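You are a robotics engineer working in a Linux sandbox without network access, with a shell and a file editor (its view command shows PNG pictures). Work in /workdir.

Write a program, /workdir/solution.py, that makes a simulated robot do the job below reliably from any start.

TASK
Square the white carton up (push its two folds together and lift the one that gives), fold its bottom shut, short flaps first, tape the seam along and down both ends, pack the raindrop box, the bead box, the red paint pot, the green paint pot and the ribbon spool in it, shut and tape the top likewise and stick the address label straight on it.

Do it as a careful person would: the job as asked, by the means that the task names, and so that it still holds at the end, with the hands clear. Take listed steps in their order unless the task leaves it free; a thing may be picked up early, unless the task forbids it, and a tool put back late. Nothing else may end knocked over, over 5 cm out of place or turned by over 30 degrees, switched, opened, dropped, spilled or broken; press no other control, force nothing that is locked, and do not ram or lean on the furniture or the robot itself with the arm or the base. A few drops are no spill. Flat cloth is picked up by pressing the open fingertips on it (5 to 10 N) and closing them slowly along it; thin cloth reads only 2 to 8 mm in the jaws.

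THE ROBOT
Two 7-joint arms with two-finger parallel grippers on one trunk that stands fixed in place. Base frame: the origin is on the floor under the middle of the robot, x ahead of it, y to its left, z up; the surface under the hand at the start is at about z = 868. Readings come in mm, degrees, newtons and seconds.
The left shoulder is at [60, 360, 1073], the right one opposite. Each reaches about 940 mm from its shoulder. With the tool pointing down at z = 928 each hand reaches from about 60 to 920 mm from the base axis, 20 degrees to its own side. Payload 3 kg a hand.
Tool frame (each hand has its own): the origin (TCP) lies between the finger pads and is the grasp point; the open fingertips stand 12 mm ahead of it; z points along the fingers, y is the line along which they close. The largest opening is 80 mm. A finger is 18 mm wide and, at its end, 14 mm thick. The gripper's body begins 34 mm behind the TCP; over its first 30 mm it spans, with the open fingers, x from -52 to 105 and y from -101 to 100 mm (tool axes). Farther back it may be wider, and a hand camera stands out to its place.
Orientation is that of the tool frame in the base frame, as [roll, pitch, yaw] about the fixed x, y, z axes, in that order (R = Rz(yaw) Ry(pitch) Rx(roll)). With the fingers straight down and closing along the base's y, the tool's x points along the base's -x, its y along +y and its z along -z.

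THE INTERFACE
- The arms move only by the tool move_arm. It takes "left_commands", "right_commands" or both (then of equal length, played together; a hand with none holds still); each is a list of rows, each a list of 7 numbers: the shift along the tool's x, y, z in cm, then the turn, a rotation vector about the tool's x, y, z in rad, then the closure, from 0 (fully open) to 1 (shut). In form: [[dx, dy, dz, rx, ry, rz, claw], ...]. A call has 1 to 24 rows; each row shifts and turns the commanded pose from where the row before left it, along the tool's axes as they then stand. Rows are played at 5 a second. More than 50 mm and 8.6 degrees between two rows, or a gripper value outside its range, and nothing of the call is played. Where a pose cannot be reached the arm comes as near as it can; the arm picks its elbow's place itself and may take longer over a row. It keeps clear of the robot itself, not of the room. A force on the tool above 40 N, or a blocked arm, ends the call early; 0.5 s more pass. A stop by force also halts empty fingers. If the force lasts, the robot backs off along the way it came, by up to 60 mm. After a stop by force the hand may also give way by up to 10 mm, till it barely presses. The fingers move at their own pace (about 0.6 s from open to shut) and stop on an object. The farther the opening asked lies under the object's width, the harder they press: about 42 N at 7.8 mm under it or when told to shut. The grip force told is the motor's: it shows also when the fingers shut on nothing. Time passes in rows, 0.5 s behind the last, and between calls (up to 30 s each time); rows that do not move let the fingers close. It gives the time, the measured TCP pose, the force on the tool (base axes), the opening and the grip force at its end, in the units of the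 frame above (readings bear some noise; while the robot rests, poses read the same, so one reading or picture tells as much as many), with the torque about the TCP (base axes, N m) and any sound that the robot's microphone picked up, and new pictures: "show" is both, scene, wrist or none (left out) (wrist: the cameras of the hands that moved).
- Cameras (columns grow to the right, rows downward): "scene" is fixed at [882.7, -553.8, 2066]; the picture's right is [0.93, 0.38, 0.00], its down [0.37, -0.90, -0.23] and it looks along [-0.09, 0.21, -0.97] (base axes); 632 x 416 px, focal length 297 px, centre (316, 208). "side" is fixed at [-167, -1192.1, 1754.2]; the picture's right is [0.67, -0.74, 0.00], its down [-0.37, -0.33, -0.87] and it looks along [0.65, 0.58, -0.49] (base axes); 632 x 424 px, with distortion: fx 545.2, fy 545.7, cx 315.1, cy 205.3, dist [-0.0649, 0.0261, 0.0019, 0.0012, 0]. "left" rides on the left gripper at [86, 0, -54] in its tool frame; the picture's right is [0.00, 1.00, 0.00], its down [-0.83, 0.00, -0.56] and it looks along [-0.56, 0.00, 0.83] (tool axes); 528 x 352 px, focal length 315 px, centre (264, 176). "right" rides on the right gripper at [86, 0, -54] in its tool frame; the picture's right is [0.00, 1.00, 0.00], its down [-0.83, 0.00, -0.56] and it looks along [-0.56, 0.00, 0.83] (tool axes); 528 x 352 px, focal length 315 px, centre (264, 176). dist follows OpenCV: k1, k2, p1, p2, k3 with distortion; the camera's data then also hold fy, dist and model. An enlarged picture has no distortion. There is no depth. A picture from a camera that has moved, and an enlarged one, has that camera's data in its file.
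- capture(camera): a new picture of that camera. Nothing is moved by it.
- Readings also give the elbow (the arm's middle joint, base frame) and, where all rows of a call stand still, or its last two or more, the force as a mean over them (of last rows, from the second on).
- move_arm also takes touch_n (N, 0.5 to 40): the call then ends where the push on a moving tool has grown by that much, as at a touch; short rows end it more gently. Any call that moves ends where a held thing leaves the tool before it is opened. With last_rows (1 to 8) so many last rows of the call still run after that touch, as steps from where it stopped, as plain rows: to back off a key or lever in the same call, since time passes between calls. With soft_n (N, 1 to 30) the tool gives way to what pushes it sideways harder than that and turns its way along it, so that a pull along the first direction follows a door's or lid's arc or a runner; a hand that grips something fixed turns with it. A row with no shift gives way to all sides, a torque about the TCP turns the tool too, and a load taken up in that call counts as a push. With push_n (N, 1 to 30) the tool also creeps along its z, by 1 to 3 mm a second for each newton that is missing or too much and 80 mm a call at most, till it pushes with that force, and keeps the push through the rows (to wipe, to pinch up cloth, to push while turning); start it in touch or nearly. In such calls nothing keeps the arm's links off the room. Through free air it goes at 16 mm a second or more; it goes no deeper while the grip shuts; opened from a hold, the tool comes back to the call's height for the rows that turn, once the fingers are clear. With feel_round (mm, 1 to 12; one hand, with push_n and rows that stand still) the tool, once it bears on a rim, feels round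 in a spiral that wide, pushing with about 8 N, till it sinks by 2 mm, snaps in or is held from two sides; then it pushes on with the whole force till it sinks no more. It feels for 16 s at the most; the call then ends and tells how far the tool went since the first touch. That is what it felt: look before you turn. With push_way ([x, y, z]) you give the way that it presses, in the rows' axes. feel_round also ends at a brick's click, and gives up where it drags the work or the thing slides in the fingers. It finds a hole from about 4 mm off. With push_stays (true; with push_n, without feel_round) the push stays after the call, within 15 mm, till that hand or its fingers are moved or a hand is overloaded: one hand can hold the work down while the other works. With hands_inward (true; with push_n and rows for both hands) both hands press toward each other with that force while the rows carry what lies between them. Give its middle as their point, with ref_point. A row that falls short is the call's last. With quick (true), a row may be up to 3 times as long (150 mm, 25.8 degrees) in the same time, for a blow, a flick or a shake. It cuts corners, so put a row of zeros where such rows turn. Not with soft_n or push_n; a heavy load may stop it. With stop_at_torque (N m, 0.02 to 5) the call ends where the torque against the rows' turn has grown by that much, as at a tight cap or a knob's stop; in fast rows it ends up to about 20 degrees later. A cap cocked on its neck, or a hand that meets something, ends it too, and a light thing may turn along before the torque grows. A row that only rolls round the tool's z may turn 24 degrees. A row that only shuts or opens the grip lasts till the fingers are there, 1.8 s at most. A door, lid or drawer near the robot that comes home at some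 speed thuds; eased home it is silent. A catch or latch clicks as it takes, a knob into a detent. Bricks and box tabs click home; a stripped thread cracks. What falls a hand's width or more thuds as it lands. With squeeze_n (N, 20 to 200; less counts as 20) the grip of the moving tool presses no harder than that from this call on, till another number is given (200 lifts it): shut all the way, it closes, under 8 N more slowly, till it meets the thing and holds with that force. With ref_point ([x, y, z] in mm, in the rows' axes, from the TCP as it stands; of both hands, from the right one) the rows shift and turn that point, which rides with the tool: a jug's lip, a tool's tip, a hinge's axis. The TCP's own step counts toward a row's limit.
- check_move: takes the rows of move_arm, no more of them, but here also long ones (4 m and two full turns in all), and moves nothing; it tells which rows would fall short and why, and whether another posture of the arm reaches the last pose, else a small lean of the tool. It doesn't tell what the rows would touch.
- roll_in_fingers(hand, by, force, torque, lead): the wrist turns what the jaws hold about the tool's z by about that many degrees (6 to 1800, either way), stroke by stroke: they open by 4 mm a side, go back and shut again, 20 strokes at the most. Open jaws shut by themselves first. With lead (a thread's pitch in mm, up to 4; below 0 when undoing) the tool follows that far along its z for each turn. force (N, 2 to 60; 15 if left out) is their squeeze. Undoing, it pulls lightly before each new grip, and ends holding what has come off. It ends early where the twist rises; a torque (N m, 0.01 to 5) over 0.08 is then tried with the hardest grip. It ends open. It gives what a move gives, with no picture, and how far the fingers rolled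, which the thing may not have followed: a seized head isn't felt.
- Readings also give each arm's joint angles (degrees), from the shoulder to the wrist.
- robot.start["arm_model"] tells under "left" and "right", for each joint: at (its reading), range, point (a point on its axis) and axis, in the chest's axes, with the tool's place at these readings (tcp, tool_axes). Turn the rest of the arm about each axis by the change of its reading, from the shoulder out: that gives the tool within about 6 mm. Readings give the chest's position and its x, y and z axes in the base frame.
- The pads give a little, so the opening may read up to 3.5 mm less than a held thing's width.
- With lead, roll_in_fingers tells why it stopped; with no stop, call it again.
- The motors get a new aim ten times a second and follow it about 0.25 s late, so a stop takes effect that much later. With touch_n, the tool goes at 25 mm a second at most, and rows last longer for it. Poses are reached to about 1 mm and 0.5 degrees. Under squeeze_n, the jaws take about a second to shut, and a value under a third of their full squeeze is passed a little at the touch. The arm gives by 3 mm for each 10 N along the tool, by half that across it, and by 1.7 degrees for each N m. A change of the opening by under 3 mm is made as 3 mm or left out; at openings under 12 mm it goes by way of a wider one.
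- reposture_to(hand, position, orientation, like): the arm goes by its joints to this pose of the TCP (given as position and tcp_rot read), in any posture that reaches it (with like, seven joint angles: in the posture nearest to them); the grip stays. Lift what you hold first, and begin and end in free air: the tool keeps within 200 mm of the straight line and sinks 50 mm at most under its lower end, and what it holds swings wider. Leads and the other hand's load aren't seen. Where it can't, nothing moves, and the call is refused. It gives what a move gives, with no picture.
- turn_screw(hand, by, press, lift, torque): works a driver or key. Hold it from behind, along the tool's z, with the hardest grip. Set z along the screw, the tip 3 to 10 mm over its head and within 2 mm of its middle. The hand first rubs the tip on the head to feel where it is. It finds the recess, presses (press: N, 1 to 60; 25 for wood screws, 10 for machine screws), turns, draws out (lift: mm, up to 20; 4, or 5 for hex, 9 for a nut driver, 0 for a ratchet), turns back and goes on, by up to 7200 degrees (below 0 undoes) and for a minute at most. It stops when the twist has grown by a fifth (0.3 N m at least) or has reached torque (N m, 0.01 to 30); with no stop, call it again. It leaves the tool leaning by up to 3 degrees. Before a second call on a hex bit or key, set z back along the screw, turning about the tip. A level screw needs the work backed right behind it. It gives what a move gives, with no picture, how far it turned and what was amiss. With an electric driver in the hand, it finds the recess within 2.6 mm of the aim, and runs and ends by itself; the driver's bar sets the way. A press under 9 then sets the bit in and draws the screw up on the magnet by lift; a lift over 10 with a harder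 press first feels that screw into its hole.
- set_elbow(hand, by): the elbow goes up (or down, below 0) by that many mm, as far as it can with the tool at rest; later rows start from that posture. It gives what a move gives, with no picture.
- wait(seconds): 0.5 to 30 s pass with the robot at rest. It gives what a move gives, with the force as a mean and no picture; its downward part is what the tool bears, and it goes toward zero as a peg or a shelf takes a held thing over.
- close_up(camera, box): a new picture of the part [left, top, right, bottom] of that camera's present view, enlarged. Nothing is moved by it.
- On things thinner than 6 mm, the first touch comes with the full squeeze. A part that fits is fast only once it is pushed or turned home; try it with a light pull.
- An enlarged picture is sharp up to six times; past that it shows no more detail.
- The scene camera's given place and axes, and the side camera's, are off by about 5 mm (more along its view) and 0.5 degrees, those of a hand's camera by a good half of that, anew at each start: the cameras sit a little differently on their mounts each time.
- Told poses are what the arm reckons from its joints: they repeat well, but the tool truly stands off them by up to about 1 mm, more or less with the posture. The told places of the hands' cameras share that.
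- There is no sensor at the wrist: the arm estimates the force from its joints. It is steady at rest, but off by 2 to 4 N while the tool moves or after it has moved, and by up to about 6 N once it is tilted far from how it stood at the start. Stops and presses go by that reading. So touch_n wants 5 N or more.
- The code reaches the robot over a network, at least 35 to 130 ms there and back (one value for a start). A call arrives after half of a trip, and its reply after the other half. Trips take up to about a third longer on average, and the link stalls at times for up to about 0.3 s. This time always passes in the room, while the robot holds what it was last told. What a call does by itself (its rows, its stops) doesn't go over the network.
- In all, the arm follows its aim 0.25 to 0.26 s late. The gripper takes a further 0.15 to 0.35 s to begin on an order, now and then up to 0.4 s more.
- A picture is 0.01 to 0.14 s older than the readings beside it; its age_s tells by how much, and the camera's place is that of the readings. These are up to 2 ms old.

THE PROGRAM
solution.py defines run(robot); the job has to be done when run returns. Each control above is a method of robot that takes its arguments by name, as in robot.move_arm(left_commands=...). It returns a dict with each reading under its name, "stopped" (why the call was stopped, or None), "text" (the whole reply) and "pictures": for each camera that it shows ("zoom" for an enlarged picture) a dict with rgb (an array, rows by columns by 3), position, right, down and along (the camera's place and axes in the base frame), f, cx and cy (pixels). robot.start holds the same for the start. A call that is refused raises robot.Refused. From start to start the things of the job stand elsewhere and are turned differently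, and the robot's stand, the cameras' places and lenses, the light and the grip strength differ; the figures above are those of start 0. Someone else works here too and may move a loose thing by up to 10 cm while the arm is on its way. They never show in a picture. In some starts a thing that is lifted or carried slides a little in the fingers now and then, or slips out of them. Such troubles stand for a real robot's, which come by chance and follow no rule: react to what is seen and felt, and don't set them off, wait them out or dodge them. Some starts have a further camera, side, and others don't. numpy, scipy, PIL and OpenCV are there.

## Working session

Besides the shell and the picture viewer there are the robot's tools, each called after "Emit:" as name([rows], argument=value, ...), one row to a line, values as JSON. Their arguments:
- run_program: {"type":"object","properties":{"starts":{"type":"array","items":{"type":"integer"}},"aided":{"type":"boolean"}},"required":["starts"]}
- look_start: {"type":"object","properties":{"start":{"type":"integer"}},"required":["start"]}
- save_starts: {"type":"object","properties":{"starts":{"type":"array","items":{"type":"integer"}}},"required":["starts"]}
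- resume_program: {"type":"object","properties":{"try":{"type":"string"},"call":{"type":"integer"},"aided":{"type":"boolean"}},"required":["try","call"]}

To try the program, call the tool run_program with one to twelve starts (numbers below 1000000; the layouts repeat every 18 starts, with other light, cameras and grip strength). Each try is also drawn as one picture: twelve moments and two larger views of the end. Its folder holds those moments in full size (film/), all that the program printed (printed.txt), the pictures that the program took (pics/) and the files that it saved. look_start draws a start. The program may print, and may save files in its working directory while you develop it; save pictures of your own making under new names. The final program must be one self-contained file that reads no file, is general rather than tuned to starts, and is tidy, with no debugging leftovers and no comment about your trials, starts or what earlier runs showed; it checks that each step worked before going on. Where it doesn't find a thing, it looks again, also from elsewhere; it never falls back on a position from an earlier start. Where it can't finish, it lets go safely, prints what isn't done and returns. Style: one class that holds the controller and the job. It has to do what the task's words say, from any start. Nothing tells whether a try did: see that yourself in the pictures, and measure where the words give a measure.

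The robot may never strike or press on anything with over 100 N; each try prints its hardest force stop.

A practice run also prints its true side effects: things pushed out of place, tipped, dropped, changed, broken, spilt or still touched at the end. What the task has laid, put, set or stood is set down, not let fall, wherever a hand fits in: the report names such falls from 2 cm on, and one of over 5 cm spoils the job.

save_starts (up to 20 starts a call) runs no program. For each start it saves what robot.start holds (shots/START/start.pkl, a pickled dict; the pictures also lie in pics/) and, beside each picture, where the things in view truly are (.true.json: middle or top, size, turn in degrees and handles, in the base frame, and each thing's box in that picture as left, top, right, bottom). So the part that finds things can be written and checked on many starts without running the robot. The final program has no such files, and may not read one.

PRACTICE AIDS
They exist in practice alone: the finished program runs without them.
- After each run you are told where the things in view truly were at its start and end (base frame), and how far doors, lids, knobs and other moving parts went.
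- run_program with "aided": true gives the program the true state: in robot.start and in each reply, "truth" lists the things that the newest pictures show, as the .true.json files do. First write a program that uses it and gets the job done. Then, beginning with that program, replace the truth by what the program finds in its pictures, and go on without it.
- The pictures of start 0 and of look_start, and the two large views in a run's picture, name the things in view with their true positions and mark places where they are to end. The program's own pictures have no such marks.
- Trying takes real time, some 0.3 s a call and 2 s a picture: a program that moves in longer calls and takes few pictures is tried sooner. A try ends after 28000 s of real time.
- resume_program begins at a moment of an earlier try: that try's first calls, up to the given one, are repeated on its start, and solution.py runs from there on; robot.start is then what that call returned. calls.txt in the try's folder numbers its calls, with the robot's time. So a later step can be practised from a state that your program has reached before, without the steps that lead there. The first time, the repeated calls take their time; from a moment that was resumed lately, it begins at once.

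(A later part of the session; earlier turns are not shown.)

```bash
cd /workdir/dev; cat head.py
```

```text
"""Makes up a flat carton, packs five things in it, tapes it shut and labels it.

Lengths are in mm, angles in degrees, forces in N, all in the robot's base frame unless
they go through `at`, which takes the standing carton's frame: origin on the bench under
its middle, x along the seam away from the robot, y to the left, z up.
"""
import itertools
import math

import cv2
import numpy as np
from scipy import ndimage, optimize
from scipy.spatial.transform import Rotation

X, Y, Z = np.eye(3)


def vec(*values):
    return np.array(values, float)


def norm(v):
    return float(np.linalg.norm(v))


def turn(axis, degrees):
    return Rotation.from_rotvec(axis * math.radians(degrees)).as_matrix()


def sincos(degrees):
    return math.sin(math.radians(degrees)), math.cos(math.radians(degrees))


def wrap(degrees, period=360):
    return (degrees + period / 2) % period - period / 2


def frame(z, x):
    """Tool orientation with the fingers along z and the camera on the side of x."""
    return np.column_stack([x, np.cross(z, x), z])


def down(yaw=0):
    """Fingers straight down; at yaw 0 the camera is on the robot's side."""
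    return turn(Z, yaw) @ frame(-Z, -X)


def outline(middle, yaw, x0, x1, y0, y1):
    """Corners, seen from above, of a rectangle that is given in a turned frame."""
    corners = np.array([[x0, y0], [x1, y0], [x1, y1], [x0, y1]], float)
    return corners @ turn(Z, yaw)[:2, :2].T + middle[:2]


def gap(a, b):
    """Room between two rectangles; below zero where they overlap."""
    sides = np.array([a[1] - a[0], a[3] - a[0], b[1] - b[0], b[3] - b[0]])
    sides /= np.linalg.norm(sides, axis=1, keepdims=True)
    pa, pb = a @ sides.T, b @ sides.T
    return float(np.maximum(pa.min(0) - pb.max(0), pb.min(0) - pa.max(0)).max())


BENCH = 868.0
HANDS = ("left", "right")
SIDE = {"left": 1, "right": -1}
SHOULDER = {"left": vec(60, 360, 1073), "right": vec(60, -360, 1073)}
REACH = 775             # from the shoulder, with the fingers down
TIP = 12                # from the TCP to the fingertips

HALF_LONG, HALF_WIDE = 118.5, 103.5     # the squared carton's outer faces from its middle
SHORT_HINGE, LONG_HINGE = 116.7, 101.7  # the flaps' hinges from its middle
FLAP = 100
TOP_UPTURNED, TOP_UPRIGHT = 192, 93.8   # height of the long flaps' hinges
FLOOR = 7.5                             # height of the upright carton's inside
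FLAT = (-146, 146, -315, 115)           # the flat carton about its front wall's middle

GUN_GRIP = vec(-42, -15, 0)             # gun's frame: x to its nose, y to its roll's side
GUN_ROLLER = vec(142, -48, 0)
ROLLER = 12

# name: (width, length, height, round)
THINGS = {"raindrop box": (50, 80, 32, False), "bead box": (45, 60, 35, False),
          "red paint pot": (40, 40, 45, True), "green paint pot": (40, 40, 45, True),
          "ribbon spool": (48, 48, 26, True)}


class Stuck(Exception):
    """A step did not work and the job cannot go on."""


class Packer:
    def __init__(self, robot):
        self.robot = robot
        self.reply = robot.start
        self.aim = {hand: self.pose(hand) for hand in HANDS}
        self.opening = {hand: self.width(hand) for hand in HANDS}
        self.heard = ""
        self.edge = None        # x of the bench's front edge
        self.flat = None        # places are (point, yaw)
        self.gun = None
        self.label = None
        self.things = {}        # those still on the bench
        self.station = None     # where the carton is to stand
        self.carton = None
        self.top = None

    # ------------------------------------------------------------------ moving

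    def pose(self, hand):
        angles = self.reply[hand + "_tcp_rot"]
        return (vec(*self.reply[hand + "_position"]),
                Rotation.from_euler("xyz", angles, degrees=True).as_matrix())

    def force(self, hand):
        return vec(*self.reply[hand + "_ft_force"])

    def width(self, hand):
        return self.reply[hand + "_gripper_width"]

    def rows(self, ways, mm, deg):
        """Cuts way points (position, orientation, opening; None keeps) into rows."""
        now = {hand: (*self.aim[hand], self.opening[hand]) for hand in ways}
        rows = {hand: [] for hand in ways}
        ends = {hand: [] for hand in ways}
        for i in range(max(map(len, ways.values()))):
            legs = {}
            for hand, way in ways.items():
                asked = tuple(way[min(i, len(way) - 1)]) + (None, None)
                goal = tuple(old if new is None else new for old, new in zip(now[hand], asked))
                twist = Rotation.from_matrix(now[hand][1].T @ goal[1]).as_rotvec()
                legs[hand] = goal, goal[0] - now[hand][0], twist
            count = max(max(math.ceil(norm(shift) / mm - 1e-6), 1,
                            math.ceil(math.degrees(norm(twist)) / deg - 1e-6))
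                        for _, shift, twist in legs.values())
            for hand, (goal, shift, twist) in legs.items():
                p, R, _ = now[hand]
                for _ in range(count):
                    step = R.T @ shift / count / 10
                    rows[hand].append([*map(float, step), *map(float, twist / count),
                                       float(np.clip(1 - goal[2] / 80, 0, 1))])
                    p, R = p + shift / count, R @ Rotation.from_rotvec(twist / count).as_matrix()
                    ends[hand].append((p, R, goal[2]))
                now[hand] = goal
        return rows, ends

    def move(self, mm=40, deg=8, options=None, **ways):
        """Leads one hand or both through way points; tells whether they got there."""
        rows, ends = self.rows(ways, mm, deg)
        count = len(next(iter(rows.values())))
        for first in range(0, count, 24):
            commands = {hand + "_commands": rows[hand][first:first + 24] for hand in ways}
            self.reply = self.robot.move_arm(**commands, **(options or {}))
            self.heard += self.reply.get("heard") or ""
            failed = bool(self.reply["stopped"]) or "short by" in self.reply["text"]
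            for hand in ways:
                p, R, self.opening[hand] = ends[hand][min(first + 24, count) - 1]
                self.aim[hand] = self.pose(hand) if failed else (p, R)
            if failed:
                return False
        return True

    def must(self, mm=40, deg=8, **ways):
        if not self.move(mm, deg, **ways):
            raise Stuck(self.reply["stopped"] or "a place is out of reach")

    def shift(self, mm=40, **steps):
        self.must(mm, **{hand: [(self.aim[hand][0] + step,)] for hand, step in steps.items()})

    def settle(self, *hands):
        """In free air: takes the measured poses as the commanded ones."""
        for hand in hands:
            self.aim[hand] = self.pose(hand)

    def jaws(self, hand, opening):
        self.must(**{hand: [(None, None, opening)] * 4})

    def reaches(self, hand, way):
        rows = self.rows({hand: way}, 400, 80)[0][hand]
        try:
            answer = self.robot.check_move(**{hand + "_commands": rows[:24]})
        except self.robot.Refused:
            return False
        return not answer.get(hand + " hand would fall short")

    def feel(self, hand, way, newtons, limit, step=1.5):
        """Creeps along `way` till the push has grown by `newtons`; tells how far it went."""
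        before, gone = self.force(hand), 0
        while gone < limit:
            self.shift(**{hand: way * step})
            gone += step
            if (before - self.force(hand)) @ way >= newtons:
                return gone
        return None

    def heading(self, hand):
        """Yaw of a hand that points down, unwound by the wrist's last joint."""
        p, R = self.aim[hand]
        arm = p - SHOULDER[hand]
        wound = math.degrees(math.atan2(arm[1], arm[0]))
        wound += SIDE[hand] * self.reply[hand + "_joint angles"][6]
        return wound + wrap(math.degrees(math.atan2(-R[0, 1], R[1, 1])) - wound)

    def unwound(self, hand, p, yaw):
        """The same yaw within the wrist's range at p, and the room left to its ends."""
        arm = p - SHOULDER[hand]
        middle = math.degrees(math.atan2(arm[1], arm[0])) - SIDE[hand] * 45
        return middle + wrap(yaw - middle), 164 - abs(wrap(yaw - middle))

    def swing(self, hand, p, yaw, opening=None):
        """Way points to p, with the fingers down, turning the way that the wrist can."""
        start, first = self.aim[hand][0], self.heading(hand)
        last = self.unwound(hand, p, yaw)[0]
        parts = max(1, math.ceil(abs(last - first) / 75))
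        return [(start + (p - start) * k / parts, down(first + (last - first) * k / parts), opening)
                for k in range(1, parts + 1)]

    def park(self, *hands):
        """Takes hands that are above everything aside, into a plain posture."""
        for hand in hands:
            home = vec(400, 400 * SIDE[hand], 1230)
            start = self.aim[hand][0]
            if norm(start - home) < 5:
                continue
            if start[2] < 1150:
                self.move(**{hand: [(vec(start[0], start[1], 1160),)]})
            self.move(**{hand: self.swing(hand, home, 0)})
            try:
                self.reply = self.robot.reposture_to(
                    hand=hand, position=home.tolist(), orientation=[180.0, 0.0, 180.0],
                    like=[-5.0, -35.0, 0.0, 130.0, 0.0, 75.0, -5.0])
            except self.robot.Refused:
                pass
            self.settle(hand)

    def at(self, x, y, z, R=None, opening=None, back=0):
        """Way point in the carton's frame, z from the long flaps' hinges."""
        middle, yaw = self.carton
        M = turn(Z, yaw)
        p = vec(middle[0], middle[1], BENCH + self.top) + M @ vec(x, y, z)
        if R is None:
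            return p
        return p - back * (M @ R)[:, 2], M @ R, opening
```

```bash
cd /workdir/dev; cat job.py
```

```text
    # ---------------------------------------------------------------- planning

    def feeder_outline(self):
        return outline(*self.label, -60, 82, -61, 61)

    def thing_outline(self, name):
        width, length = THINGS[name][:2]
        return outline(*self.things[name], -length / 2, length / 2, -width / 2, width / 2)

    def choose_station(self):
        """Where the carton stands clear of the feeder and both arms can work on it."""
        feeder = self.feeder_outline()

        def room(place):
            middle, yaw = vec(place[0], place[1], BENCH), place[2]
            M = turn(Z, yaw)
            body = outline(middle, yaw, -HALF_LONG, HALF_LONG, -HALF_WIDE, HALF_WIDE)

            def stretch(hand, x, y):
                return norm((middle + M @ vec(x, y, 0) - SHOULDER[hand])[:2])

            return min(body[:, 0].min() - self.edge - 10,
                       gap(body, feeder) - 20,
                       gap(outline(middle, yaw, 0, 200, -35, 35), feeder) - 10,
                       REACH - 10 - max(stretch("left", 40, 0), stretch("left", 0, -45)),
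                       stretch("right", -260, -207) - 315,
                       REACH - 10 - stretch("right", 185, -207),
                       15) - abs(yaw) / 20 - place[1] / 100

        x, y, yaw = max(itertools.product(np.arange(120, 240, 10) + self.edge, range(-280, -20, 10),
                                          range(-15, 30, 5)), key=room)
        self.station = vec(x, y, BENCH), yaw

    def squaring_place(self):
        roll = self.gun[0] + turn(Z, self.gun[1]) @ vec(37, 11, 0)
        return vec(self.edge + 100, max(roll[1] + 52 + 65 - FLAT[2], -200), BENCH)

    # ------------------------------------------------------------ small things

    def hand_room(self, p, yaw, opening, obstacles):
        """Room round a hand that points down with its TCP at p; obstacles: (outline, top)."""
        reach = opening / 2
        parts = [((-9, 9, reach, reach + 15), -TIP), ((-9, 9, -reach - 15, -reach), -TIP),
                 ((-11, 11, -reach - 26, reach + 26), 14), ((-20, 20, -101, 101), 34),
                 ((20, 52, -17, 17), 43), ((-110, -20, -13, 13), 48), ((-50, 50, -50, 50), 105)]
        return min([gap(outline(p, yaw, *box), shape) for box, height in parts
                    for shape, top in obstacles if top + 3 > p[2] + height], default=99)

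    def obstacles(self, but=None):
        found = [(self.feeder_outline(), BENCH + 77)]
        found += [(self.thing_outline(name), BENCH + THINGS[name][2])
                  for name in self.things if name != but]
        if self.carton is not None:
            found.append((outline(*self.carton, -HALF_LONG, HALF_LONG, -HALF_WIDE, HALF_WIDE),
                          BENCH + 200))
        return found

    def choose_grasp(self, name, hands, off_centre=0):
        """The roomiest grasp: hand, TCP, yaw, and the thing's width between the jaws."""
        width, length, height, is_round = THINGS[name]
        middle, lie = self.things[name]
        turns = range(0, 360, 15) if is_round else (0, 180, 90, 270) if length < 70 else (0, 180)
        obstacles, options = self.obstacles(but=name), []
        for hand, by in itertools.product(hands, turns):
            yaw, across = lie + by, by % 180 == 0 or is_round
            p = middle - turn(Z, yaw) @ X * (off_centre if across else off_centre / 2)
            p[2] = BENCH + max(height - 9, 17)
            span = width if across else length
            leftmost = outline(p, yaw, -110, 52, -101, 101)[:, 1].max()
            score = (min(self.hand_room(p, yaw, span + 16, obstacles), 14)
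                     + min(REACH - norm((p - SHOULDER[hand])[:2]), 0) / 2
                     + min(self.unwound(hand, p, yaw)[1] - 40, 0) / 3
                     - max(leftmost - 380, 0) / 10 - (0 if across else 5)
                     - abs(wrap(yaw)) / 200 - norm(p - SHOULDER[hand]) / 200)
            options.append((score, hand, p, yaw, span))
        return max(options, key=lambda option: option[0])[1:]

    def take(self, name, hands, clear, off_centre=0):
        """Picks a thing up to the height `clear`; tells the hand and the TCP's height on it."""
        for _ in range(4):
            hand = self.choose_grasp(name, hands, off_centre)[0]
            self.park(*(other for other in HANDS if other != hand))
            self.look_at_thing(name, hand, clear)
            _, p, yaw, span = self.choose_grasp(name, (hand,), off_centre)
            way = self.swing(hand, vec(p[0], p[1], max(clear, self.aim[hand][0][2] - 80)), yaw, span + 16)
            if not self.move(**{hand: way + [(p + 60 * Z,)]}):
                continue
            self.settle(hand)
            if self.confirm_thing(name, hand) and self.move(
                    mm=12, options={"touch_n": 9}, **{hand: [(p, down(yaw))]}):
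                self.jaws(hand, span - 9)
                self.move(mm=20, **{hand: [(vec(p[0], p[1], clear),)]})
                if abs(self.width(hand) - span) < 6:
                    return hand, p[2] - BENCH, span
                self.move(**{hand: [(p + 3 * Z,)]})
                self.jaws(hand, 80)
            self.move(**{hand: [(vec(*self.aim[hand][0][:2], clear),)]})
            self.settle(hand)
        raise Stuck(f"could not pick up the {name}")

    def set_down(self, hand, p, span):
        """Lowers what the hand holds to p, or till it bears, and lets go."""
        self.must(mm=20, **{hand: [(p + 14 * Z,)]})
        self.feel(hand, -Z, 3, 15, step=2.5)
        self.jaws(hand, min(span + 10, 80))

    def free_spot(self, name, least_y):
        """A place and yaw on the left where a thing can wait and be picked up again."""
        obstacles = self.obstacles(but=name)
        width, length = THINGS[name][:2]

        def worth(place):
            p, yaw = vec(place[0], place[1], BENCH + 20), place[2]
            shape = outline(p, yaw, -length / 2, length / 2, -width / 2, width / 2)
            return (min(min(gap(shape, other) for other, _ in obstacles), 45)
                    + min(self.hand_room(p, yaw, width + 16, obstacles), 15)
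                    + min(REACH - 20 - norm((p - SHOULDER["left"])[:2]), 0)
                    - max(outline(p, yaw, -110, 52, -101, 101)[:, 1].max() - 380, 0) / 2
                    - place[1] / 50)

        x, y, yaw = max(itertools.product(np.arange(55, 300, 15) + self.edge,
                                          np.arange(least_y + 30, 340, 15), (0, -90)), key=worth)
        return vec(x, y, BENCH), yaw

    def clear_bench(self):
        """Moves the things that lie where the carton is to be worked on."""
        place = self.squaring_place()
        zones = [outline(place, 0, -175, 175, -340, 175), outline(*self.flat, -160, 160, -330, 130),
                 outline(*self.station, -175, 230, -200, 215)]
        least_y = max(zone[:, 1].max() for zone in zones)
        for name in sorted(self.things, key=lambda n: -self.things[n][0][1]):
            for _ in range(3):
                if min(gap(self.thing_outline(name), zone) for zone in zones) > 0:
                    break
                hand, height, span = self.take(name, HANDS, BENCH + 125)
                spot, yaw = self.free_spot(name, least_y)
                if norm((spot - SHOULDER[hand])[:2]) > REACH:
                    spot = vec(self.edge + 60, 0, BENCH) + self.relay_offset(name)
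                self.must(**{hand: self.swing(hand, spot + 125 * Z, yaw)})
                self.set_down(hand, spot + height * Z, span)
                self.shift(**{hand: 100 * Z})
                self.things[name] = spot, yaw + (0 if span == THINGS[name][0] else 90)
        self.park(*HANDS)

    # ------------------------------------------------------------- squaring up

    def slide_flat(self):
        """Slides the flat carton under the fingertips to where both hands reach its folds."""
        goal = self.squaring_place()
        for _ in range(5):
            self.find_flat()
            middle, yaw = self.flat
            if norm((middle - goal)[:2]) < 12 and abs(yaw) < 2.5:
                return
            start = middle + turn(Z, yaw) @ vec(0, -100, 0)
            end = goal + vec(0, -100, 0)
            start[2] = end[2] = BENCH + 15 + TIP
            self.must(right=self.swing("right", start + 120 * Z, yaw, 80) + [(start + 8 * Z,)])
            if self.feel("right", -Z, 6, 16, step=1) is None:
                raise Stuck("the flat carton is not under the hand")
            end[2] = self.aim["right"][0][2]
            self.must(mm=10, deg=2, right=[(end, down())])
            self.shift(right=100 * Z)
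        raise Stuck("could not slide the flat carton into place")

    def square_up(self):
        """Pushes the folds together, lifts the right one, and takes the tube between the hands."""
        middle, yaw = self.flat
        M = turn(Z, yaw)

        def at(y, z, R=None, opening=None):
            return vec(middle[0], middle[1], BENCH) + M @ vec(0, y, z), None if R is None else M @ R, opening

        ends = {"left": FLAT[3] + 12, "right": FLAT[2] - 12}
        for hand in HANDS:
            p = at(ends[hand] + SIDE[hand] * 10, 130)[0]
            self.must(**{hand: self.swing(hand, p, yaw - 90, 40)})
        self.must(mm=20, **{hand: [at(ends[hand] + SIDE[hand] * 10, 15.5)] for hand in HANDS})
        if not self.squeeze(M @ Y, 24, 22):
            raise Stuck("the flat carton's folds were not felt")
        fold = (M.T @ (self.aim["right"][0] - middle))[1]
        stop = (M.T @ (self.aim["left"][0] - middle))[1]

        def arc(angle):
            s, c = sincos(angle)
            return at(fold + 200 * (1 - c) - min(max(angle - 5, 0), 15) * 0.3,
                      9 + 200 * s - max(angle - 20, 0) * 0.2)

        self.must(mm=8, right=[arc(5), arc(10)])
        self.must(mm=8, right=[arc(20), arc(30), arc(40), arc(50)],
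                  left=[at(stop + k, 15.5, turn(X, -k) @ down(-90)) for k in (2, 3, 4, 5)])
        self.check_raised()
        self.must(mm=8, left=[at(stop + 20, 25)])
        self.must(left=[at(stop + 60, 190, down(-90))])
        self.must(mm=10, right=[arc(60), arc(70), arc(80), arc(88)])

        wall = fold + 200 - 12
        inward = {hand: -SIDE[hand] * Y for hand in HANDS}
        self.must(left=[at(wall + 330, 190, frame(-Y, Z), 50), at(wall + 330, 162, frame(-Y, -X)),
                        at(wall + 275, 162)])
        self.must(mm=15, right=[at(wall - 6, 178, turn(X, 45) @ down(-90)), at(wall - 8, 165, frame(Y, Z)),
                                at(wall - 8, 162, frame(inward["right"], -X), 50)])
        self.must(mm=8, left=[at(wall + 265, 162)], right=[at(wall, 162)])
        if not self.squeeze(M @ Y, 6, 14):
            raise Stuck("the squared carton was not felt between the hands")

    def squeeze(self, across, newtons, limit):
        """Brings the hands together till they press with that force."""
        def push():
            return (self.force("left") - self.force("right")) @ across / 2

        before, gone = push(), 0
        while gone < limit:
            missing = newtons - (push() - before)
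            if missing <= 0:
                return True
            step = float(np.clip(missing * 0.16, 0.5, 2))
            self.shift(left=-across * step, right=across * step)
            gone += step
        return False

    def carry(self, middle, yaw, roll, tilt=0, mm=25):
        """Moves what is pinched between the hands; at roll 0 their cameras are on top."""
        half = self.pinch_half
        ways = {}
        for hand in HANDS:
            R = turn(Z, yaw) @ turn(Y, roll) @ frame(-SIDE[hand] * Y, Z) @ turn(Y, -tilt)
            tip = middle + turn(Z, yaw) @ Y * SIDE[hand] * (half + 9 * abs(sincos(tilt)[0]))
            ways[hand] = [(tip - TIP * R[:, 2], R)]
        self.must(mm=mm, deg=6, **ways)

    def pinch_middle(self):
        tips = [self.aim[hand][0] + TIP * self.aim[hand][1][:, 2] for hand in HANDS]
        return (tips[0] + tips[1]) / 2, norm(tips[0] - tips[1]) / 2

    def lower_pinched(self, across):
        """Sets what is pinched down on the bench and draws the hands back."""
        before = self.force("left")[2] + self.force("right")[2]
        for _ in range(14):
            self.shift(left=-1.5 * Z, right=-1.5 * Z)
            if self.force("left")[2] + self.force("right")[2] - before > 5:
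                break
        self.shift(mm=3, left=9 * across, right=-9 * across)
        self.shift(left=50 * across + 30 * Z, right=-50 * across + 30 * Z)

    def stand_up(self):
        """Stands the tube on its top flaps."""
        middle, self.pinch_half = self.pinch_middle()
        yaw = self.flat[1]
        goal = vec(self.edge + 185, self.station[0][1] - 50, BENCH)
        goal[1] = min(goal[1], self.feeder_outline()[:, 1].min() - 165)
        over = goal + vec(58, 0, 265)
        self.carry(vec(middle[0], middle[1], over[2]), yaw, -90)
        self.carry(over, 0, 0)
        self.carry(goal + vec(58, 0, 146 + 9), 0, 0)
        self.lower_pinched(Y)
        self.carton, self.top = (goal, 90), TOP_UPTURNED
        self.park(*HANDS)

    def turn_to_station(self):
        """Takes the carton by a long flap and brings it, seam outward, to its station."""
        goal, goal_yaw = self.station
        for _ in range(4):
            self.find_carton(0)
            middle, yaw = self.carton
            if norm((middle - goal)[:2]) < 14 and abs(yaw - goal_yaw) < 6:
                return
            p = self.at(0, -LONG_HINGE, 76)
            self.must(right=self.swing("right", p + 90 * Z, yaw, 44))
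            self.must(mm=15, right=[(p,)])
            self.jaws("right", 0)
            if self.width("right") < 1.5:
                raise Stuck("missed the carton's flap")
            self.shift(mm=5, right=22 * Z)
            way = []
            for k in np.linspace(0, 1, 10)[1:]:
                self.carton = middle + (goal - middle) * k ** 2, yaw + (goal_yaw - yaw) * k
                way.append(self.at(0, -LONG_HINGE, 98, down()))
            self.must(mm=15, deg=5, right=way)
            self.shift(mm=5, right=-22 * Z)
            self.jaws("right", 44)
            self.shift(right=90 * Z)
        raise Stuck("could not turn the carton to its place")

    # ----------------------------------------------------------------- folding

    def on_long_flap(self, hand, angle, x, radius=72, off=0, tilt=None):
        """Way point for shut fingers on the outside of that hand's long flap."""
        side = SIDE[hand]
        s, c = sincos(angle)
        R = turn(X, -side * (90 - (min(angle, 55) if tilt is None else tilt))) @ down()
        return self.at(x, side * (LONG_HINGE - radius * s + (4 + off) * c),
                       radius * c + (4 + off) * s, R, 0, back=TIP)

    def fold_short_flaps(self):
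        """Bears on each short flap's edge and leads it in; ends holding both down."""
        R = turn(X, 28) @ down(-90)

        def on_edge(end, angle, off=0):
            s, c = sincos(angle)
            radius = FLAP - 2.5 + off
            return self.at(end * (SHORT_HINGE - radius * s + 8 * s), 2, radius * c + 1 * s, R, 0, back=TIP)

        self.must(right=self.swing("right", self.at(-SHORT_HINGE, 0, 160), self.carton[1] - 90, 0))
        for end in (-1, 1):
            self.must(right=[on_edge(end, 0, 45), on_edge(end, 0, 12)])
            self.must(mm=4, right=[on_edge(end, 0)])
            self.must(mm=7, right=[on_edge(end, angle) for angle in range(4, 101, 8)])
            self.must(mm=15, right=[on_edge(end, angle, off) for angle, off in ((75, 0), (50, 0), (35, 40))])
        self.must(right=[self.at(0, 2, 110, R, 76, back=TIP)] * 3)
        self.must(mm=8, right=[self.at(0, 2, z, R, opening, back=TIP)
                               for z, opening in ((75, 76), (55, 60), (30, 45), (10, 40), (-4, 40))])

    def fold_long_flaps(self):
        """Folds the left long flap over the short ones while they are held, then the right."""
        def flap(hand, angles, **how):
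            return [self.on_long_flap(hand, angle, -60 if hand == "left" else 20, **how) for angle in angles]

        start = flap("left", [0], off=60)[0]
        self.must(left=[(start[0] + 130 * Z, start[1], 0), start] + flap("left", [0], off=15))
        self.press(left=flap("left", (5, 15, 30, 45, 60)))
        R = turn(X, 28) @ down(-90)
        self.must(mm=15, right=[self.at(0, -30, 70, R, 40), self.at(0, -50, 160, R, 0)])
        self.press(left=flap("left", (75, 90)))
        start = flap("right", [0], off=60)[0]
        self.must(right=[self.at(0, -200, 170, R), (start[0] + 60 * Z, start[1])] + flap("right", [0], off=15))
        self.press(right=flap("right", (15, 30, 45, 60, 75, 90), radius=60))
        self.must(mm=10, left=flap("left", (75, 60)) + flap("left", [40], off=80),
                  right=flap("right", (75, 60), radius=60) + flap("right", [40], off=80))

    def press(self, **ways):
        """Goes through way points one by one and gives up where a flap resists."""
        (hand, way), = ways.items()
        before = self.force(hand)
        for point in way:
            self.must(mm=8, **{hand: [point]})
            if norm(self.force(hand) - before) > 22:
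                raise Stuck("a flap is jammed")

    # ------------------------------------------------------------------ taping

    def hold_flaps(self):
        """The left hand presses both long flaps flat at the seam's near end."""
        R = turn(Y, -30) @ down()
        self.must(left=[self.at(-85, 0, 130, R, 80, back=TIP)] * 3 + [self.at(-85, 0, 82, R, 80, back=TIP)])
        self.must(mm=8, left=[self.at(-85, 0, z, R, opening, back=TIP)
                              for z, opening in ((60, 75), (40, 56), (20, 46), (8, 44), (0.5, 44))])

    def take_gun(self):
        for _ in range(3):
            self.find_gun()
            middle, yaw = self.gun
            p = middle + turn(Z, yaw) @ GUN_GRIP
            self.must(right=self.swing("right", p + 90 * Z, yaw, 52))
            if self.move(mm=15, options={"touch_n": 10}, right=[(p,)]):
                self.jaws("right", 0)
                if abs(self.width("right") - 22) < 3:
                    self.shift(mm=20, right=120 * Z)
                    return
                self.jaws("right", 52)
            self.shift(right=120 * Z)
            self.settle("right")
        raise Stuck("could not pick up the tape gun")

    def put_gun_back(self):
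        middle, yaw = self.gun
        p = middle + turn(Z, yaw) @ GUN_GRIP
        self.must(mm=30, right=[(p + 250 * Z, down(yaw)), (p + 12 * Z,)])
        self.feel("right", -Z, 5, 16, step=2)
        self.jaws("right", 52)
        self.shift(right=120 * Z)

    def roller_at(self, x, z, slope):
        """Way point that puts the gun's roller there; at slope 90 its nose points down."""
        s, c = sincos(slope)
        nose, roll = vec(c, 0, -s), vec(s, 0, c)
        G = np.column_stack([nose, roll, np.cross(nose, roll)])
        return self.at(*(vec(x, 0, z) + G @ (GUN_GRIP - GUN_ROLLER)), G @ down(), 0)

    def roll_tape(self):
        """Up the far end, along the seam, down the near end, and off."""
        along = turn(Z, self.carton[1]) @ X
        low = -58
        start = self.roller_at(HALF_LONG + 40, 90, 100)
        self.must(mm=30, right=[(self.aim["right"][0] + 200 * Z,), start])
        self.must(mm=20, right=[self.roller_at(HALF_LONG + 40, low, 100), self.roller_at(HALF_LONG + 24, low, 100)])
        free = self.force("right")
        gone = self.feel("right", -along, 5.5, 36, step=2)
        if gone is None:
            raise Stuck("the tape gun did not meet the carton")
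        x = HALF_LONG + 24 - gone
        self.heard = ""
        self.must(mm=6, right=[self.roller_at(x, 0, 100), self.roller_at(x + 2, 8, 98),
                               self.roller_at(x - 3, 16, 95), self.roller_at(HALF_LONG - 10, 17, 90)])
        z = 17 - (self.feel("right", -Z, 7, 16) or 0)

        def along_top(stops, z):
            for x, slope in stops:
                self.must(mm=8, deg=3, right=[self.roller_at(x, z, slope)])
                z += float(np.clip((self.force("right")[2] - free[2] - 8) * 0.3, -2, 2))
            return z

        z = along_top(((85, 85), (55, 80), (20, 80), (-20, 80)), z)
        if "rip" not in self.heard:
            raise Stuck("the tape did not stick")
        self.shift(left=15 * Z)
        self.must(left=[self.at(-90, 100, 50, turn(Y, -30) @ down(), 0),
                        self.on_long_flap("left", 90, 0, 30, off=20, tilt=45),
                        self.on_long_flap("left", 90, 0, 30, off=6, tilt=45)])
        self.feel("left", -Z, 18, 14)
        z = along_top(((-40, 68), (-60, 56), (-80, 46), (-100, 40), (-HALF_LONG + 4, 38)), z)
        x = -HALF_LONG - ROLLER - 5
        self.must(mm=5, deg=3, right=[self.roller_at(-HALF_LONG - 8, z + 2, 36), self.roller_at(x, 2, 34),
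                                      self.roller_at(x, -10, 32)])
        x += self.feel("right", along, 6, 24) or 0
        self.must(mm=6, right=[self.roller_at(x, low, 32)])
        self.cut_tape(x, low)

    def cut_tape(self, x, z):
        for slope in (40, 46, 52, 58, 64):
            self.must(mm=6, deg=3, right=[self.roller_at(x - 3, z, slope)])
        self.must(mm=8, right=[self.roller_at(x - 30, z, 64)])
```

```bash
cd /workdir/dev; cat aid.py stages.py b.py G sheet.py
```

```text
import pickle, base64, os, traceback
from PIL import Image
np.set_printoptions(precision=1,suppress=True,linewidth=170)
_log=open('log.txt','w')
def log(*a): print(*a,file=_log,flush=True)
EDGES=[510,425,432,435,385,372,375,488,385,470,437,452,520,490,385,485,430,430]
LABELS=[(858,50),(765,21),(763,29),(816,-88),(754,-50),(730,12),(749,120),(808,100),(708,-50),(871,-29),(753,78),(808,100),(870,48),(808,150),(786,-31),(772,88),(805,-76),(758,150)]
class Tap:
    def __init__(s,robot,owner): s.r=robot; s.o=owner; s.start=robot.start; s.Refused=robot.Refused
    def __getattr__(s,name):
        f=getattr(s.r,name)
        def g(**k):
            r=f(**k); s.o.note(name,r,k); return r
        return g
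class Dev(Packer):
    def __init__(s,robot):
        s.truth={}; s.time=robot.start.get('time_s',0); s.n=0
        for t in robot.start.get('truth') or []: s.truth[t['name']]=t
        super().__init__(Tap(robot,s))
    def note(s,name,r,k):
        for t in r.get('truth') or []: s.truth[t['name']]=t
        s.time=r.get('time_s',s.time)
        if name not in('move_arm','reposture_to'): return
        who=[f.name for f in traceback.extract_stack() if f.name not in('g','note','move','must','shift','run','work','<module>','_run_code','_run_module_code','run_path','_run_module_as_main','<lambda>')][-2:]
        o=f"{r['time_s']:.0f} {'.'.join(who)}"
        for h in HANDS:
            if h+'_commands' in k or k.get('hand')==h:
                q=vec(*r[h+'_joint angles']); m=np.minimum(q-vec(-164,-99,-164,6,-164,-33,-209),vec(164,99,164,174,164,179,119)-q)
                o+=f" {h[0].upper()}{np.round(r[h+'_position']).astype(int)} F{np.round(r[h+'_ft_force']).astype(int)} w{r[h+'_gripper_width']:.0f}"+(f' q{m.argmin()+1}!{m.min():.0f}' if m.min()<8 else '')
                if name=='reposture_to': o+=f' q{q.astype(int)}'
        if r.get('heard'): o+=' heard='+r['heard']
        if r.get('stopped'): o+=' STOP '+str(r['stopped'])[:80]
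        for l in r['text'].split('\n'):
            if 'short by' in l: o+=' SHORT '+l[l.find('(row'):][:90]
        log(o+' |'+s.ptxt())
    def ptxt(s):
        o=''
        for n,t in s.truth.items():
            if n=='white carton': o=f" C{np.array(t['centre']).astype(int)} y{t['yaw']:.0f} t{t['tilt']}"+o
            elif 'now' in t and abs(t['now'])>2.5 and n.split()[2:] not in(['back','wall'],['right','wall']): o+=' '+''.join(w[0] for w in n.split()[2:4])+f"{t['now']:.0f}"
        return o
    def snap(s,name,p=None,mm=600,cam='side'):
        if cam not in s.cams: return
        c=s.cams[cam]; H,W=c['shape']
        p=s.at(0,0,0) if p is None else p; d=p-c['position']; z=d@c['along']
        u=c['cx']+c['f']*(d@c['right'])/z; v=c['cy']+c['f']*(d@c['down'])/z; w=min(mm/2*c['f']/z,H*.74)
        u=np.clip(u,w,W-w); v=np.clip(v,w/1.5,H-w/1.5)
        r=s.robot.close_up(camera=cam,box=[int(u-w),int(v-w/1.5),int(u+w),int(v+w/1.5)])
        Image.fromarray(r['pictures']['zoom']['rgb']).save(f'a{s.time:04.0f}_{name}.png')
    def refresh(s):
        for c in s.cams: s.robot.capture(camera=c)
    def checkpoint(s,name):
        st={k:v for k,v in s.__dict__.items() if k not in('robot','reply')}
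        pickle.dump(st,open(f'state_{name}.pkl','wb')); log(f'== {name} t={s.time}')
class Aided(Dev):
    def survey(s):
        s.refresh(); s.place_things(); s.find_flat(); s.find_gun()
        L=s.truth['address label']; s.label=vec(*L['centre']),L['yaw']+90
        k=min(range(18),key=lambda i:norm(vec(*LABELS[i])-s.label[0][:2])+abs(EDGES[i]+150-s.flat[0][0])*.05); s.edge=EDGES[k]
    def place_things(s):
        for n in THINGS: s.things[n]=None; s.look_at_thing(n)
    def look_at_thing(s,n,hand=None,clear=None):
        if hand: s.refresh()
        t=s.truth[n]; s.things[n]=vec(*t['centre'][:2],BENCH),t['yaw']+90
    def confirm_thing(s,n,hand): return True
    def find_flat(s):
        s.refresh(); t=s.truth['white carton left top flap']; b=s.truth['white carton left wall']; f=s.truth.get('white carton')
        yaw=s.truth['white carton inside']['yaw']+90
        s.flat=vec(*s.truth['white carton inside']['top'][:2],BENCH)+turn(Z,yaw)@X*40,yaw
    def find_gun(s):
        if 'red tape gun' not in s.truth:
            s.must(right=s.swing('right',vec(s.flat[0][0]+80,s.flat[0][1]-440,1150),0)); s.robot.capture(camera='right')
        elif s.carton is not None:
            s.must(right=s.swing('right',vec(*s.gun[0][:2],1150)+80*X,0)); s.robot.capture(camera='right')
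        t=s.truth['red tape gun']; s.gun=vec(*t['centre']),t['yaw']
    def find_carton(s,flaps):
        s.refresh(); t=s.truth['white carton inside']; yaw=s.carton[1]+wrap(t['yaw']-s.carton[1],180)
        s.carton=vec(*t['top'][:2],BENCH),yaw; log('carton',s.carton)
    def check_raised(s): pass
def run(robot):
    s=KIND(robot); names=[n for n,_ in STAGES]; first=0
    s.cams={k:{**{a:(np.array(b) if isinstance(b,list) else b) for a,b in p.items() if a!='rgb'},'shape':p['rgb'].shape[:2]} for k,p in robot.start.get('pictures',{}).items() if k in('scene','side')}
    if STATE:
        s.__dict__.update(pickle.loads(base64.b64decode(STATE))); first=names.index(FROM); s.reply=robot.wait(seconds=.5); s.refresh()
    for name,f in STAGES[first:]:
        s.checkpoint(name)
        try: f(s)
        except Stuck as e:
            log('STUCK',name,e); print('STUCK',name,e); s.snap('stuck',s.aim['right'][0],800); return
        if name==UNTIL: break
    s.checkpoint('end')
def _plan(s): s.park(*HANDS); s.survey(); s.choose_station(); log('edge',s.edge,'station',s.station,'square',s.squaring_place(),'gun',s.gun)
def _square(s): s.square_up(); s.snap('pinch',s.aim['left'][0]-130*Y,800)
def _shut(s): s.fold_short_flaps(); s.snap('shorts'); s.fold_long_flaps(); s.snap('longs')
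def _hold(s): s.park('right'); s.find_carton(45); s.hold_flaps(); s.take_gun()
def _tape(s): s.roll_tape(); s.snap('cut',s.at(-100,0,0),450); s.snap('cut',None,450,'scene')
STAGES=[('plan',_plan),('clear',lambda s:s.clear_bench()),('slide',lambda s:s.slide_flat()),('square',_square),('stand',lambda s:s.stand_up()),
 ('turn',lambda s:s.turn_to_station()),('shut',_shut),('hold',_hold),('tape',_tape)]
# usage: b.py KIND UNTIL [run FROM]
import sys,glob,base64,pickle,os,py_compile
kind,until=sys.argv[1:3]; state=None; frm=None
if len(sys.argv)>3:
    run=sorted(glob.glob('/workdir/runs/*'))[-1] if sys.argv[3]=='-' else glob.glob(f'/workdir/runs/{sys.argv[3]}*')[0]; frm=sys.argv[4]
    raw=open(f'{run}/state_{frm}.pkl','rb').read(); state=base64.b64encode(raw).decode(); t=pickle.loads(raw)['time']
    n=[int(l.split()[0]) for l in open(run+'/calls.txt') if float(l.split()[1])<=t+.01][-1]; print('resume',os.path.basename(run),n)
src=''.join(open(f).read() for f in ('head.py','job.py','job2.py','see.py','aid.py','stages.py') if os.path.exists(f))
open('../solution.py','w').write(src+f'KIND={kind}\nUNTIL={until!r}\nFROM={frm!r}\nSTATE={state!r}\n'); py_compile.compile('../solution.py',doraise=True)
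#!/usr/bin/env python3
# condensed log of a run: G [run] [from-stage] [to-stage]; repeated callers are folded to their last line
import sys,glob,re
a=sys.argv[1:]+[None]*3
run=sorted(glob.glob('/workdir/runs/*'))[-1] if a[0] in(None,'-') else glob.glob(f'/workdir/runs/{a[0]}*')[0]
on=a[1] is None; L=[]
for l in open(run+'/log.txt'):
    l=re.sub(r' +',' ',l.rstrip()).replace('[ ','[')
    if l.startswith('== '):
        if l.split()[1]==a[1]: on=True
        if l.split()[1]==a[2]: on=False
    if on: L.append(l)
prev=None
for i,l in enumerate(L):
    w=l.split(); nxt=L[i+1].split() if i+1<len(L) else []
    if len(w)>1 and len(nxt)>1 and w[1]==nxt[1] and re.search('feel|squeeze|lower_pinched|park',w[1]) and not re.search('STOP|SHORT|heard',l): continue
    if '|' in l:
        h,t=l.split('|',1); l=h+('|'+t if t!=prev else ''); prev=t
    print(l[:200])
import sys,glob
from PIL import Image, ImageDraw
run=sorted(glob.glob('/workdir/runs/*'))[-1] if sys.argv[1]=='-' else glob.glob(f'/workdir/runs/{sys.argv[1]}*')[0]
cols=int(sys.argv[2]); names=[]
for a in sys.argv[3:]: names+=sorted(glob.glob(f'{run}/{a}.png'))
w,h=(632,421) if cols<=3 else (474,316)
W=Image.new('RGB',(w*cols,h*((len(names)+cols-1)//cols)))
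for i,n in enumerate(names):
    im=Image.open(n).convert('RGB'); 
    if im.size[0]>w: im=im.resize((w,int(im.size[1]*w/im.size[0])),Image.LANCZOS)
    ImageDraw.Draw(im).text((4,4),n.split('/')[-1],fill=(255,255,0)); W.paste(im,(w*(i%cols),h*(i//cols)))
W.save('/workdir/pics/s.png'); print(run,W.size)
```

```bash
cd /workdir/dev; ./G 030 square; sed -i 's/if not self.squeeze(M @ Y, 24, 22):/if not self.squeeze(M @ Y, 24, 32):/' job.py; python3 b.py Aided tape 030 square
```

```text
== square t=96.8
101 _square.square_up L[592 70 1000] F[0 1 -1] w41 | C[592 -67 870] y-90 t0
104 _square.square_up R[590 -404 999] F[-2 1 -2] w40 
106 _square.square_up L[592 70 886] F[-1 0 0] w41 R[591 -403 884] F[-1 0 -1] w40 
117 square_up.squeeze L[594 56 885] F[-1 22 2] w41 R[591 -391 884] F[0 -22 -2] w40 | C[593 -67 870] y-90 t0
STUCK square the flat carton's folds were not felt
resume 030_start13 74
```

Emit:
resume_program(try="030_start13", call=74, aided=true)

```text
start 13: the program ran to its end; ended at 160 s after 46 calls; force stops 0; side effects: none; picture: runs/031_start13/film.png
truly, at the start (base frame, mm): white carton middle [660.0, -80.0, 870.0], turned -90.0 degrees; raindrop box middle [681.0, 88.0, 884.0], turned 57.0 degrees; white carton inside top [620.0, -80.0, 971.0], turned -90.0 degrees; bead box middle [653.0, 230.0, 885.0], turned -104.0 degrees; red paint pot middle [560.0, 86.0, 890.0], turned 61.0 degrees; green paint pot middle [641.0, 294.0, 890.0], turned 172.0 degrees; ribbon spool middle [526.0, 324.0, 881.0], turned 68.0 degrees; address label middle [808.0, 150.0, 943.0], turned -90.0 degrees; white carton back wall middle [660.0, -280.0, 881.0], turned to 178.0 degrees (shut 90.0, open 0.0); white carton back bottom flap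 middle [564.0, -280.0, 881.0], turned to 0.0 degrees (shut 90.0, open 0.0); white carton left wall middle [660.0, -65.0, 877.0], turned to 2.0 degrees (shut 90.0, open 0.0); white carton right wall middle [660.0, -295.0, 873.0], turned to 2.0 degrees (shut 90.0, open 0.0); white carton left bottom flap middle [568.0, -65.0, 877.0], turned to 0.0 degrees (shut 90.0, open 0.0); white carton front bottom flap middle [564.0, -80.0, 870.0], turned to 0.0 degrees (shut 90.0, open 0.0); white carton back top flap middle [756.0, -280.0, 881.0], turned to 0.0 degrees (shut 90.0, open 0.0); white carton left top flap middle [752.0, -65.0, 877.0], turned to 0.0 degrees (shut 90.0, open 0.0)
truly, at the end (base frame, mm): white carton middle [591.0, -17.0, 870.0], turned -90.0 degrees; raindrop box middle [546.0, 231.0, 884.0], turned 90.0 degrees; white carton inside top [552.0, -17.0, 971.0], turned -90.0 degrees; bead box middle [653.0, 230.0, 885.0], turned -104.0 degrees; red paint pot middle [754.0, 277.0, 890.0], turned -30.0 degrees; green paint pot middle [641.0, 294.0, 890.0], turned 172.0 degrees; ribbon spool middle [526.0, 324.0, 881.0], turned 68.0 degrees; address label middle [808.0, 150.0, 943.0], turned -90.0 degrees; white carton back wall middle [591.0, -217.0, 881.0], turned to 178.0 degrees (shut 90.0, open 0.0); white carton left wall middle [591.0, -2.0, 877.0], turned to 2.0 degrees (shut 90.0, open 0.0); white carton back top flap middle [687.0, -217.0, 881.0], turned to 0.1 degrees (shut 90.0, open 0.0); white carton back bottom flap middle [495.0, -217.0, 881.0], turned to 0.1 degrees (shut 90.0, open 0.0); white carton left bottom flap middle [499.0, -2.0, 877.0], turned to 0.1 degrees (shut 90.0, open 0.0); white carton left top flap middle [684.0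, -2.0, 877.0], turned to 0.1 degrees (shut 90.0, open 0.0); white carton right top flap middle [683.0, -232.0, 873.0], turned to -0.0 degrees (shut 90.0, open 0.0); white carton right bottom flap middle [499.0, -232.0, 873.0], turned to -0.0 degrees (shut 90.0, open 0.0)
truly, parts that move: white carton back wall turns from 90 (shut) to 0 (open) degrees: 178 at the start, 125.2 to 178 on the way, 178 at the end; white carton back bottom flap turns from 90 (shut) to 0 (open) degrees: 0 at the start, 0 to 0.1 on the way, 0.1 at the end; white carton left wall turns from 90 (shut) to 0 (open) degrees: 2 at the start, 2 to 54.8 on the way, 2 at the end; white carton right wall turns from 90 (shut) to 0 (open) degrees: 2 at the start, 2 to 2 on the way, 2 at the end; white carton left bottom flap turns from 90 (shut) to 0 (open) degrees: 0 at the start, 0 to 0.1 on the way, 0.1 at the end; white carton front bottom flap turns from 90 (shut) to 0 (open) degrees: 0 at the start, 0 to 0.1 on the way, 0 at the end; white carton back top flap turns from 90 (shut) to 0 (open) degrees: 0 at the start, 0 to 0.1 on the way, 0.1 at the end; white carton left top flap turns from 90 (shut) to 0 (open) degrees: 0 at the start, 0 to 0.1 on the way, 0.1 at the end
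STUCK square the squared carton was not felt between the hands
```

```bash
cd /workdir/dev; ./G - square; cat e4.py; cat e9.py
```

```text
== square t=96.8
101 _square.square_up L[591 69 999] F[-1 0 -1] w41 | C[592 -67 870] y-90 t0
104 _square.square_up R[591 -404 999] F[1 0 -1] w40 
106 _square.square_up L[592 68 885] F[0 0 -1] w41 R[591 -404 884] F[0 0 0] w40 
119 square_up.squeeze L[594 56 885] F[-2 25 2] w41 R[591 -391 885] F[-1 -23 -1] w40 | C[593 -67 870] y-91 t0
121 _square.square_up R[591 -388 913] F[1 -22 1] w40 | C[593 -68 870] y-91 t0 lw10
125 _square.square_up L[592 54 884] F[1 7 -2] w41 R[591 -316 1027] F[-1 -7 4] w40 | C[592 -73 870] y-90 t0 lw55
127 _square.square_up L[592 65 894] F[0 1 -1] w41 | C[591 -56 874] y-90 t2 lw47
129 _square.square_up L[592 106 1060] F[0 0 0] w41 | C[591 -17 870] y-90 t0
132 _square.square_up R[591 -192 1063] F[-1 0 0] w40 
138 _square.square_up L[592 137 1057] F[-1 1 -3] w50 
141 _square.square_up L[592 82 1031] F[0 3 -3] w50 
146 _square.square_up R[591 -200 1030] F[1 0 -3] w50 
147 _square.square_up L[591 72 1031] F[0 3 -3] w50 R[591 -193 1030] F[0 1 -1] w50 
160 square_up.squeeze L[592 58 1031] F[0 2 -3] w50 R[591 -177 1030] F[0 1 -3] w50 
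STUCK square the squared carton was not felt between the hands
def run(robot):
    d=Dev(robot)
    d.go('right',A(560,-380,920),DOWN,0.0)
    d.go('right',A(560,-380,880),touch_n=6,mm=10)
    d.by('right',[-60,10,0],mm=15,push_n=6)
    d.by('right',[0,0,80]); d.shot('scene')
    C=A(*d.truth['white carton']['centre']); x=C[0]
    yl=C[1]+115; yr=C[1]-315
    def RL(ph): return rot(X,-ph)@down(90)
    RR=down(90)
    d.repose('left',A(x,yl+30,1000),RL(5))
    d.path(left=[(A(x,yl+22,960),RL(5),.5)],right=[(A(x,yr-22,960),RR,.5)])
    d.path(left=[(A(x,yl+22,883.5),)],right=[(A(x,yr-22,884),)],mm=20); d.joints('left')
    d.path(left=[(A(x,yl+10,883.5),)],right=[(A(x,yr-10,884),)],mm=10)
    for i in range(12):
        f=(d.force('left')[1]-d.force('right')[1])/2
        if f>24: break
        s=np.clip((25-f)*.15,.4,2); d.path(left=[(d.cmd['left'][0]+A(0,-s,0),)],right=[(d.cmd['right'][0]+A(0,s,0),)])
    d.say('squeeze')
    p0=d.cmd['right'][0]; piv=p0+A(0,200,-7); l0=d.cmd['left'][0]
    def arc(th,off=0,dz=0):
        t=math.radians(th); return piv+A(0,-200*math.cos(t)+off,200*math.sin(t)+dz)
    def Lp(ph,up=0): return (l0+A(0,3+ph*.14,ph*.045+up),RL(ph))
    for th,ph in ((5,5),(10,5),(20,15),(30,30),(45,45),(60,52),(75,52)):
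        d.path(right=[(arc(th,-min(th-5,15)*.3,-max(th-20,0)*.2),)],left=[Lp(ph) if th>10 else (l0,)],mm=8,deg=3); d.say(f'arc {th}')
        if d.truth['white carton left wall']['now']<th-15: return
    d.zoom_at('side',A(x,-320,950),700,'a1')
    d.path(left=[Lp(72,30)],mm=5,deg=3); d.say('tilt')
    for th in (85,90,80,70,90,105,90,80,70,60):
        d.go('right',arc(th,-4,-(th-20)*.2),mm=10); d.say(f'arc {th}',['right'])
    d.note(robot.wait(seconds=10)); d.parts()
    d.zoom_at('side',A(x,-320,950),700,'a3')
def run(robot):
    d=Dev(robot); d.shot('scene')
    C=A(*d.truth['white carton']['centre']); x=C[0]; y=C[1]
    LU=frame(-Y,x=Z); RU=frame(Y,x=Z); LF=frame(-Y,x=-X); RF=frame(Y,x=-X)
    d.path(left=[(A(x,y+170,925),None),(A(x,y+170,985),LU),(None,LF,0.0)]); d.say('left'); d.joints('left')
    d.path(right=[(A(x,y-135,1050),None,1.0),(A(x,y-138,1050),DOWN),(A(x,y-136,1030),rot(X,45)@DOWN),(A(x,y-134,1000),RF),(A(x,y-134,985),RF,0.0)]); d.say('right'); d.joints('right')
    d.zoom_at('side',A(x,y,950),700,'a1')
    d.path(left=[(A(x,y+132,985),)],right=[(A(x,y-132,985),)],mm=10); d.say('near')
    for i in range(8):
        f=(d.force('left')[1]-d.force('right')[1])/2
        if f>7: break
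        d.path(left=[(d.cmd['left'][0]+A(0,-.7,0),)],right=[(d.cmd['right'][0]+A(0,.7,0),)]); d.say('sq')
    up=A(0,0,130)
    d.path(left=[(d.cmd['left'][0]+up,)],right=[(d.cmd['right'][0]+up,)],mm=20); d.say('up')
    d.path(left=[(None,LU)],right=[(None,RU)],deg=6); d.say('turned'); d.joints('left'); d.joints('right')
    d.zoom_at('side',A(x,y,1000),700,'a2')
    dn=A(0,0,1016-1115)
    d.path(left=[(d.cmd['left'][0]+dn,)],right=[(d.cmd['right'][0]+dn,)],mm=20); d.say('down')
    log(d.truth['white carton'])
    d.zoom_at('side',A(x,y,1000),700,'a3')
```

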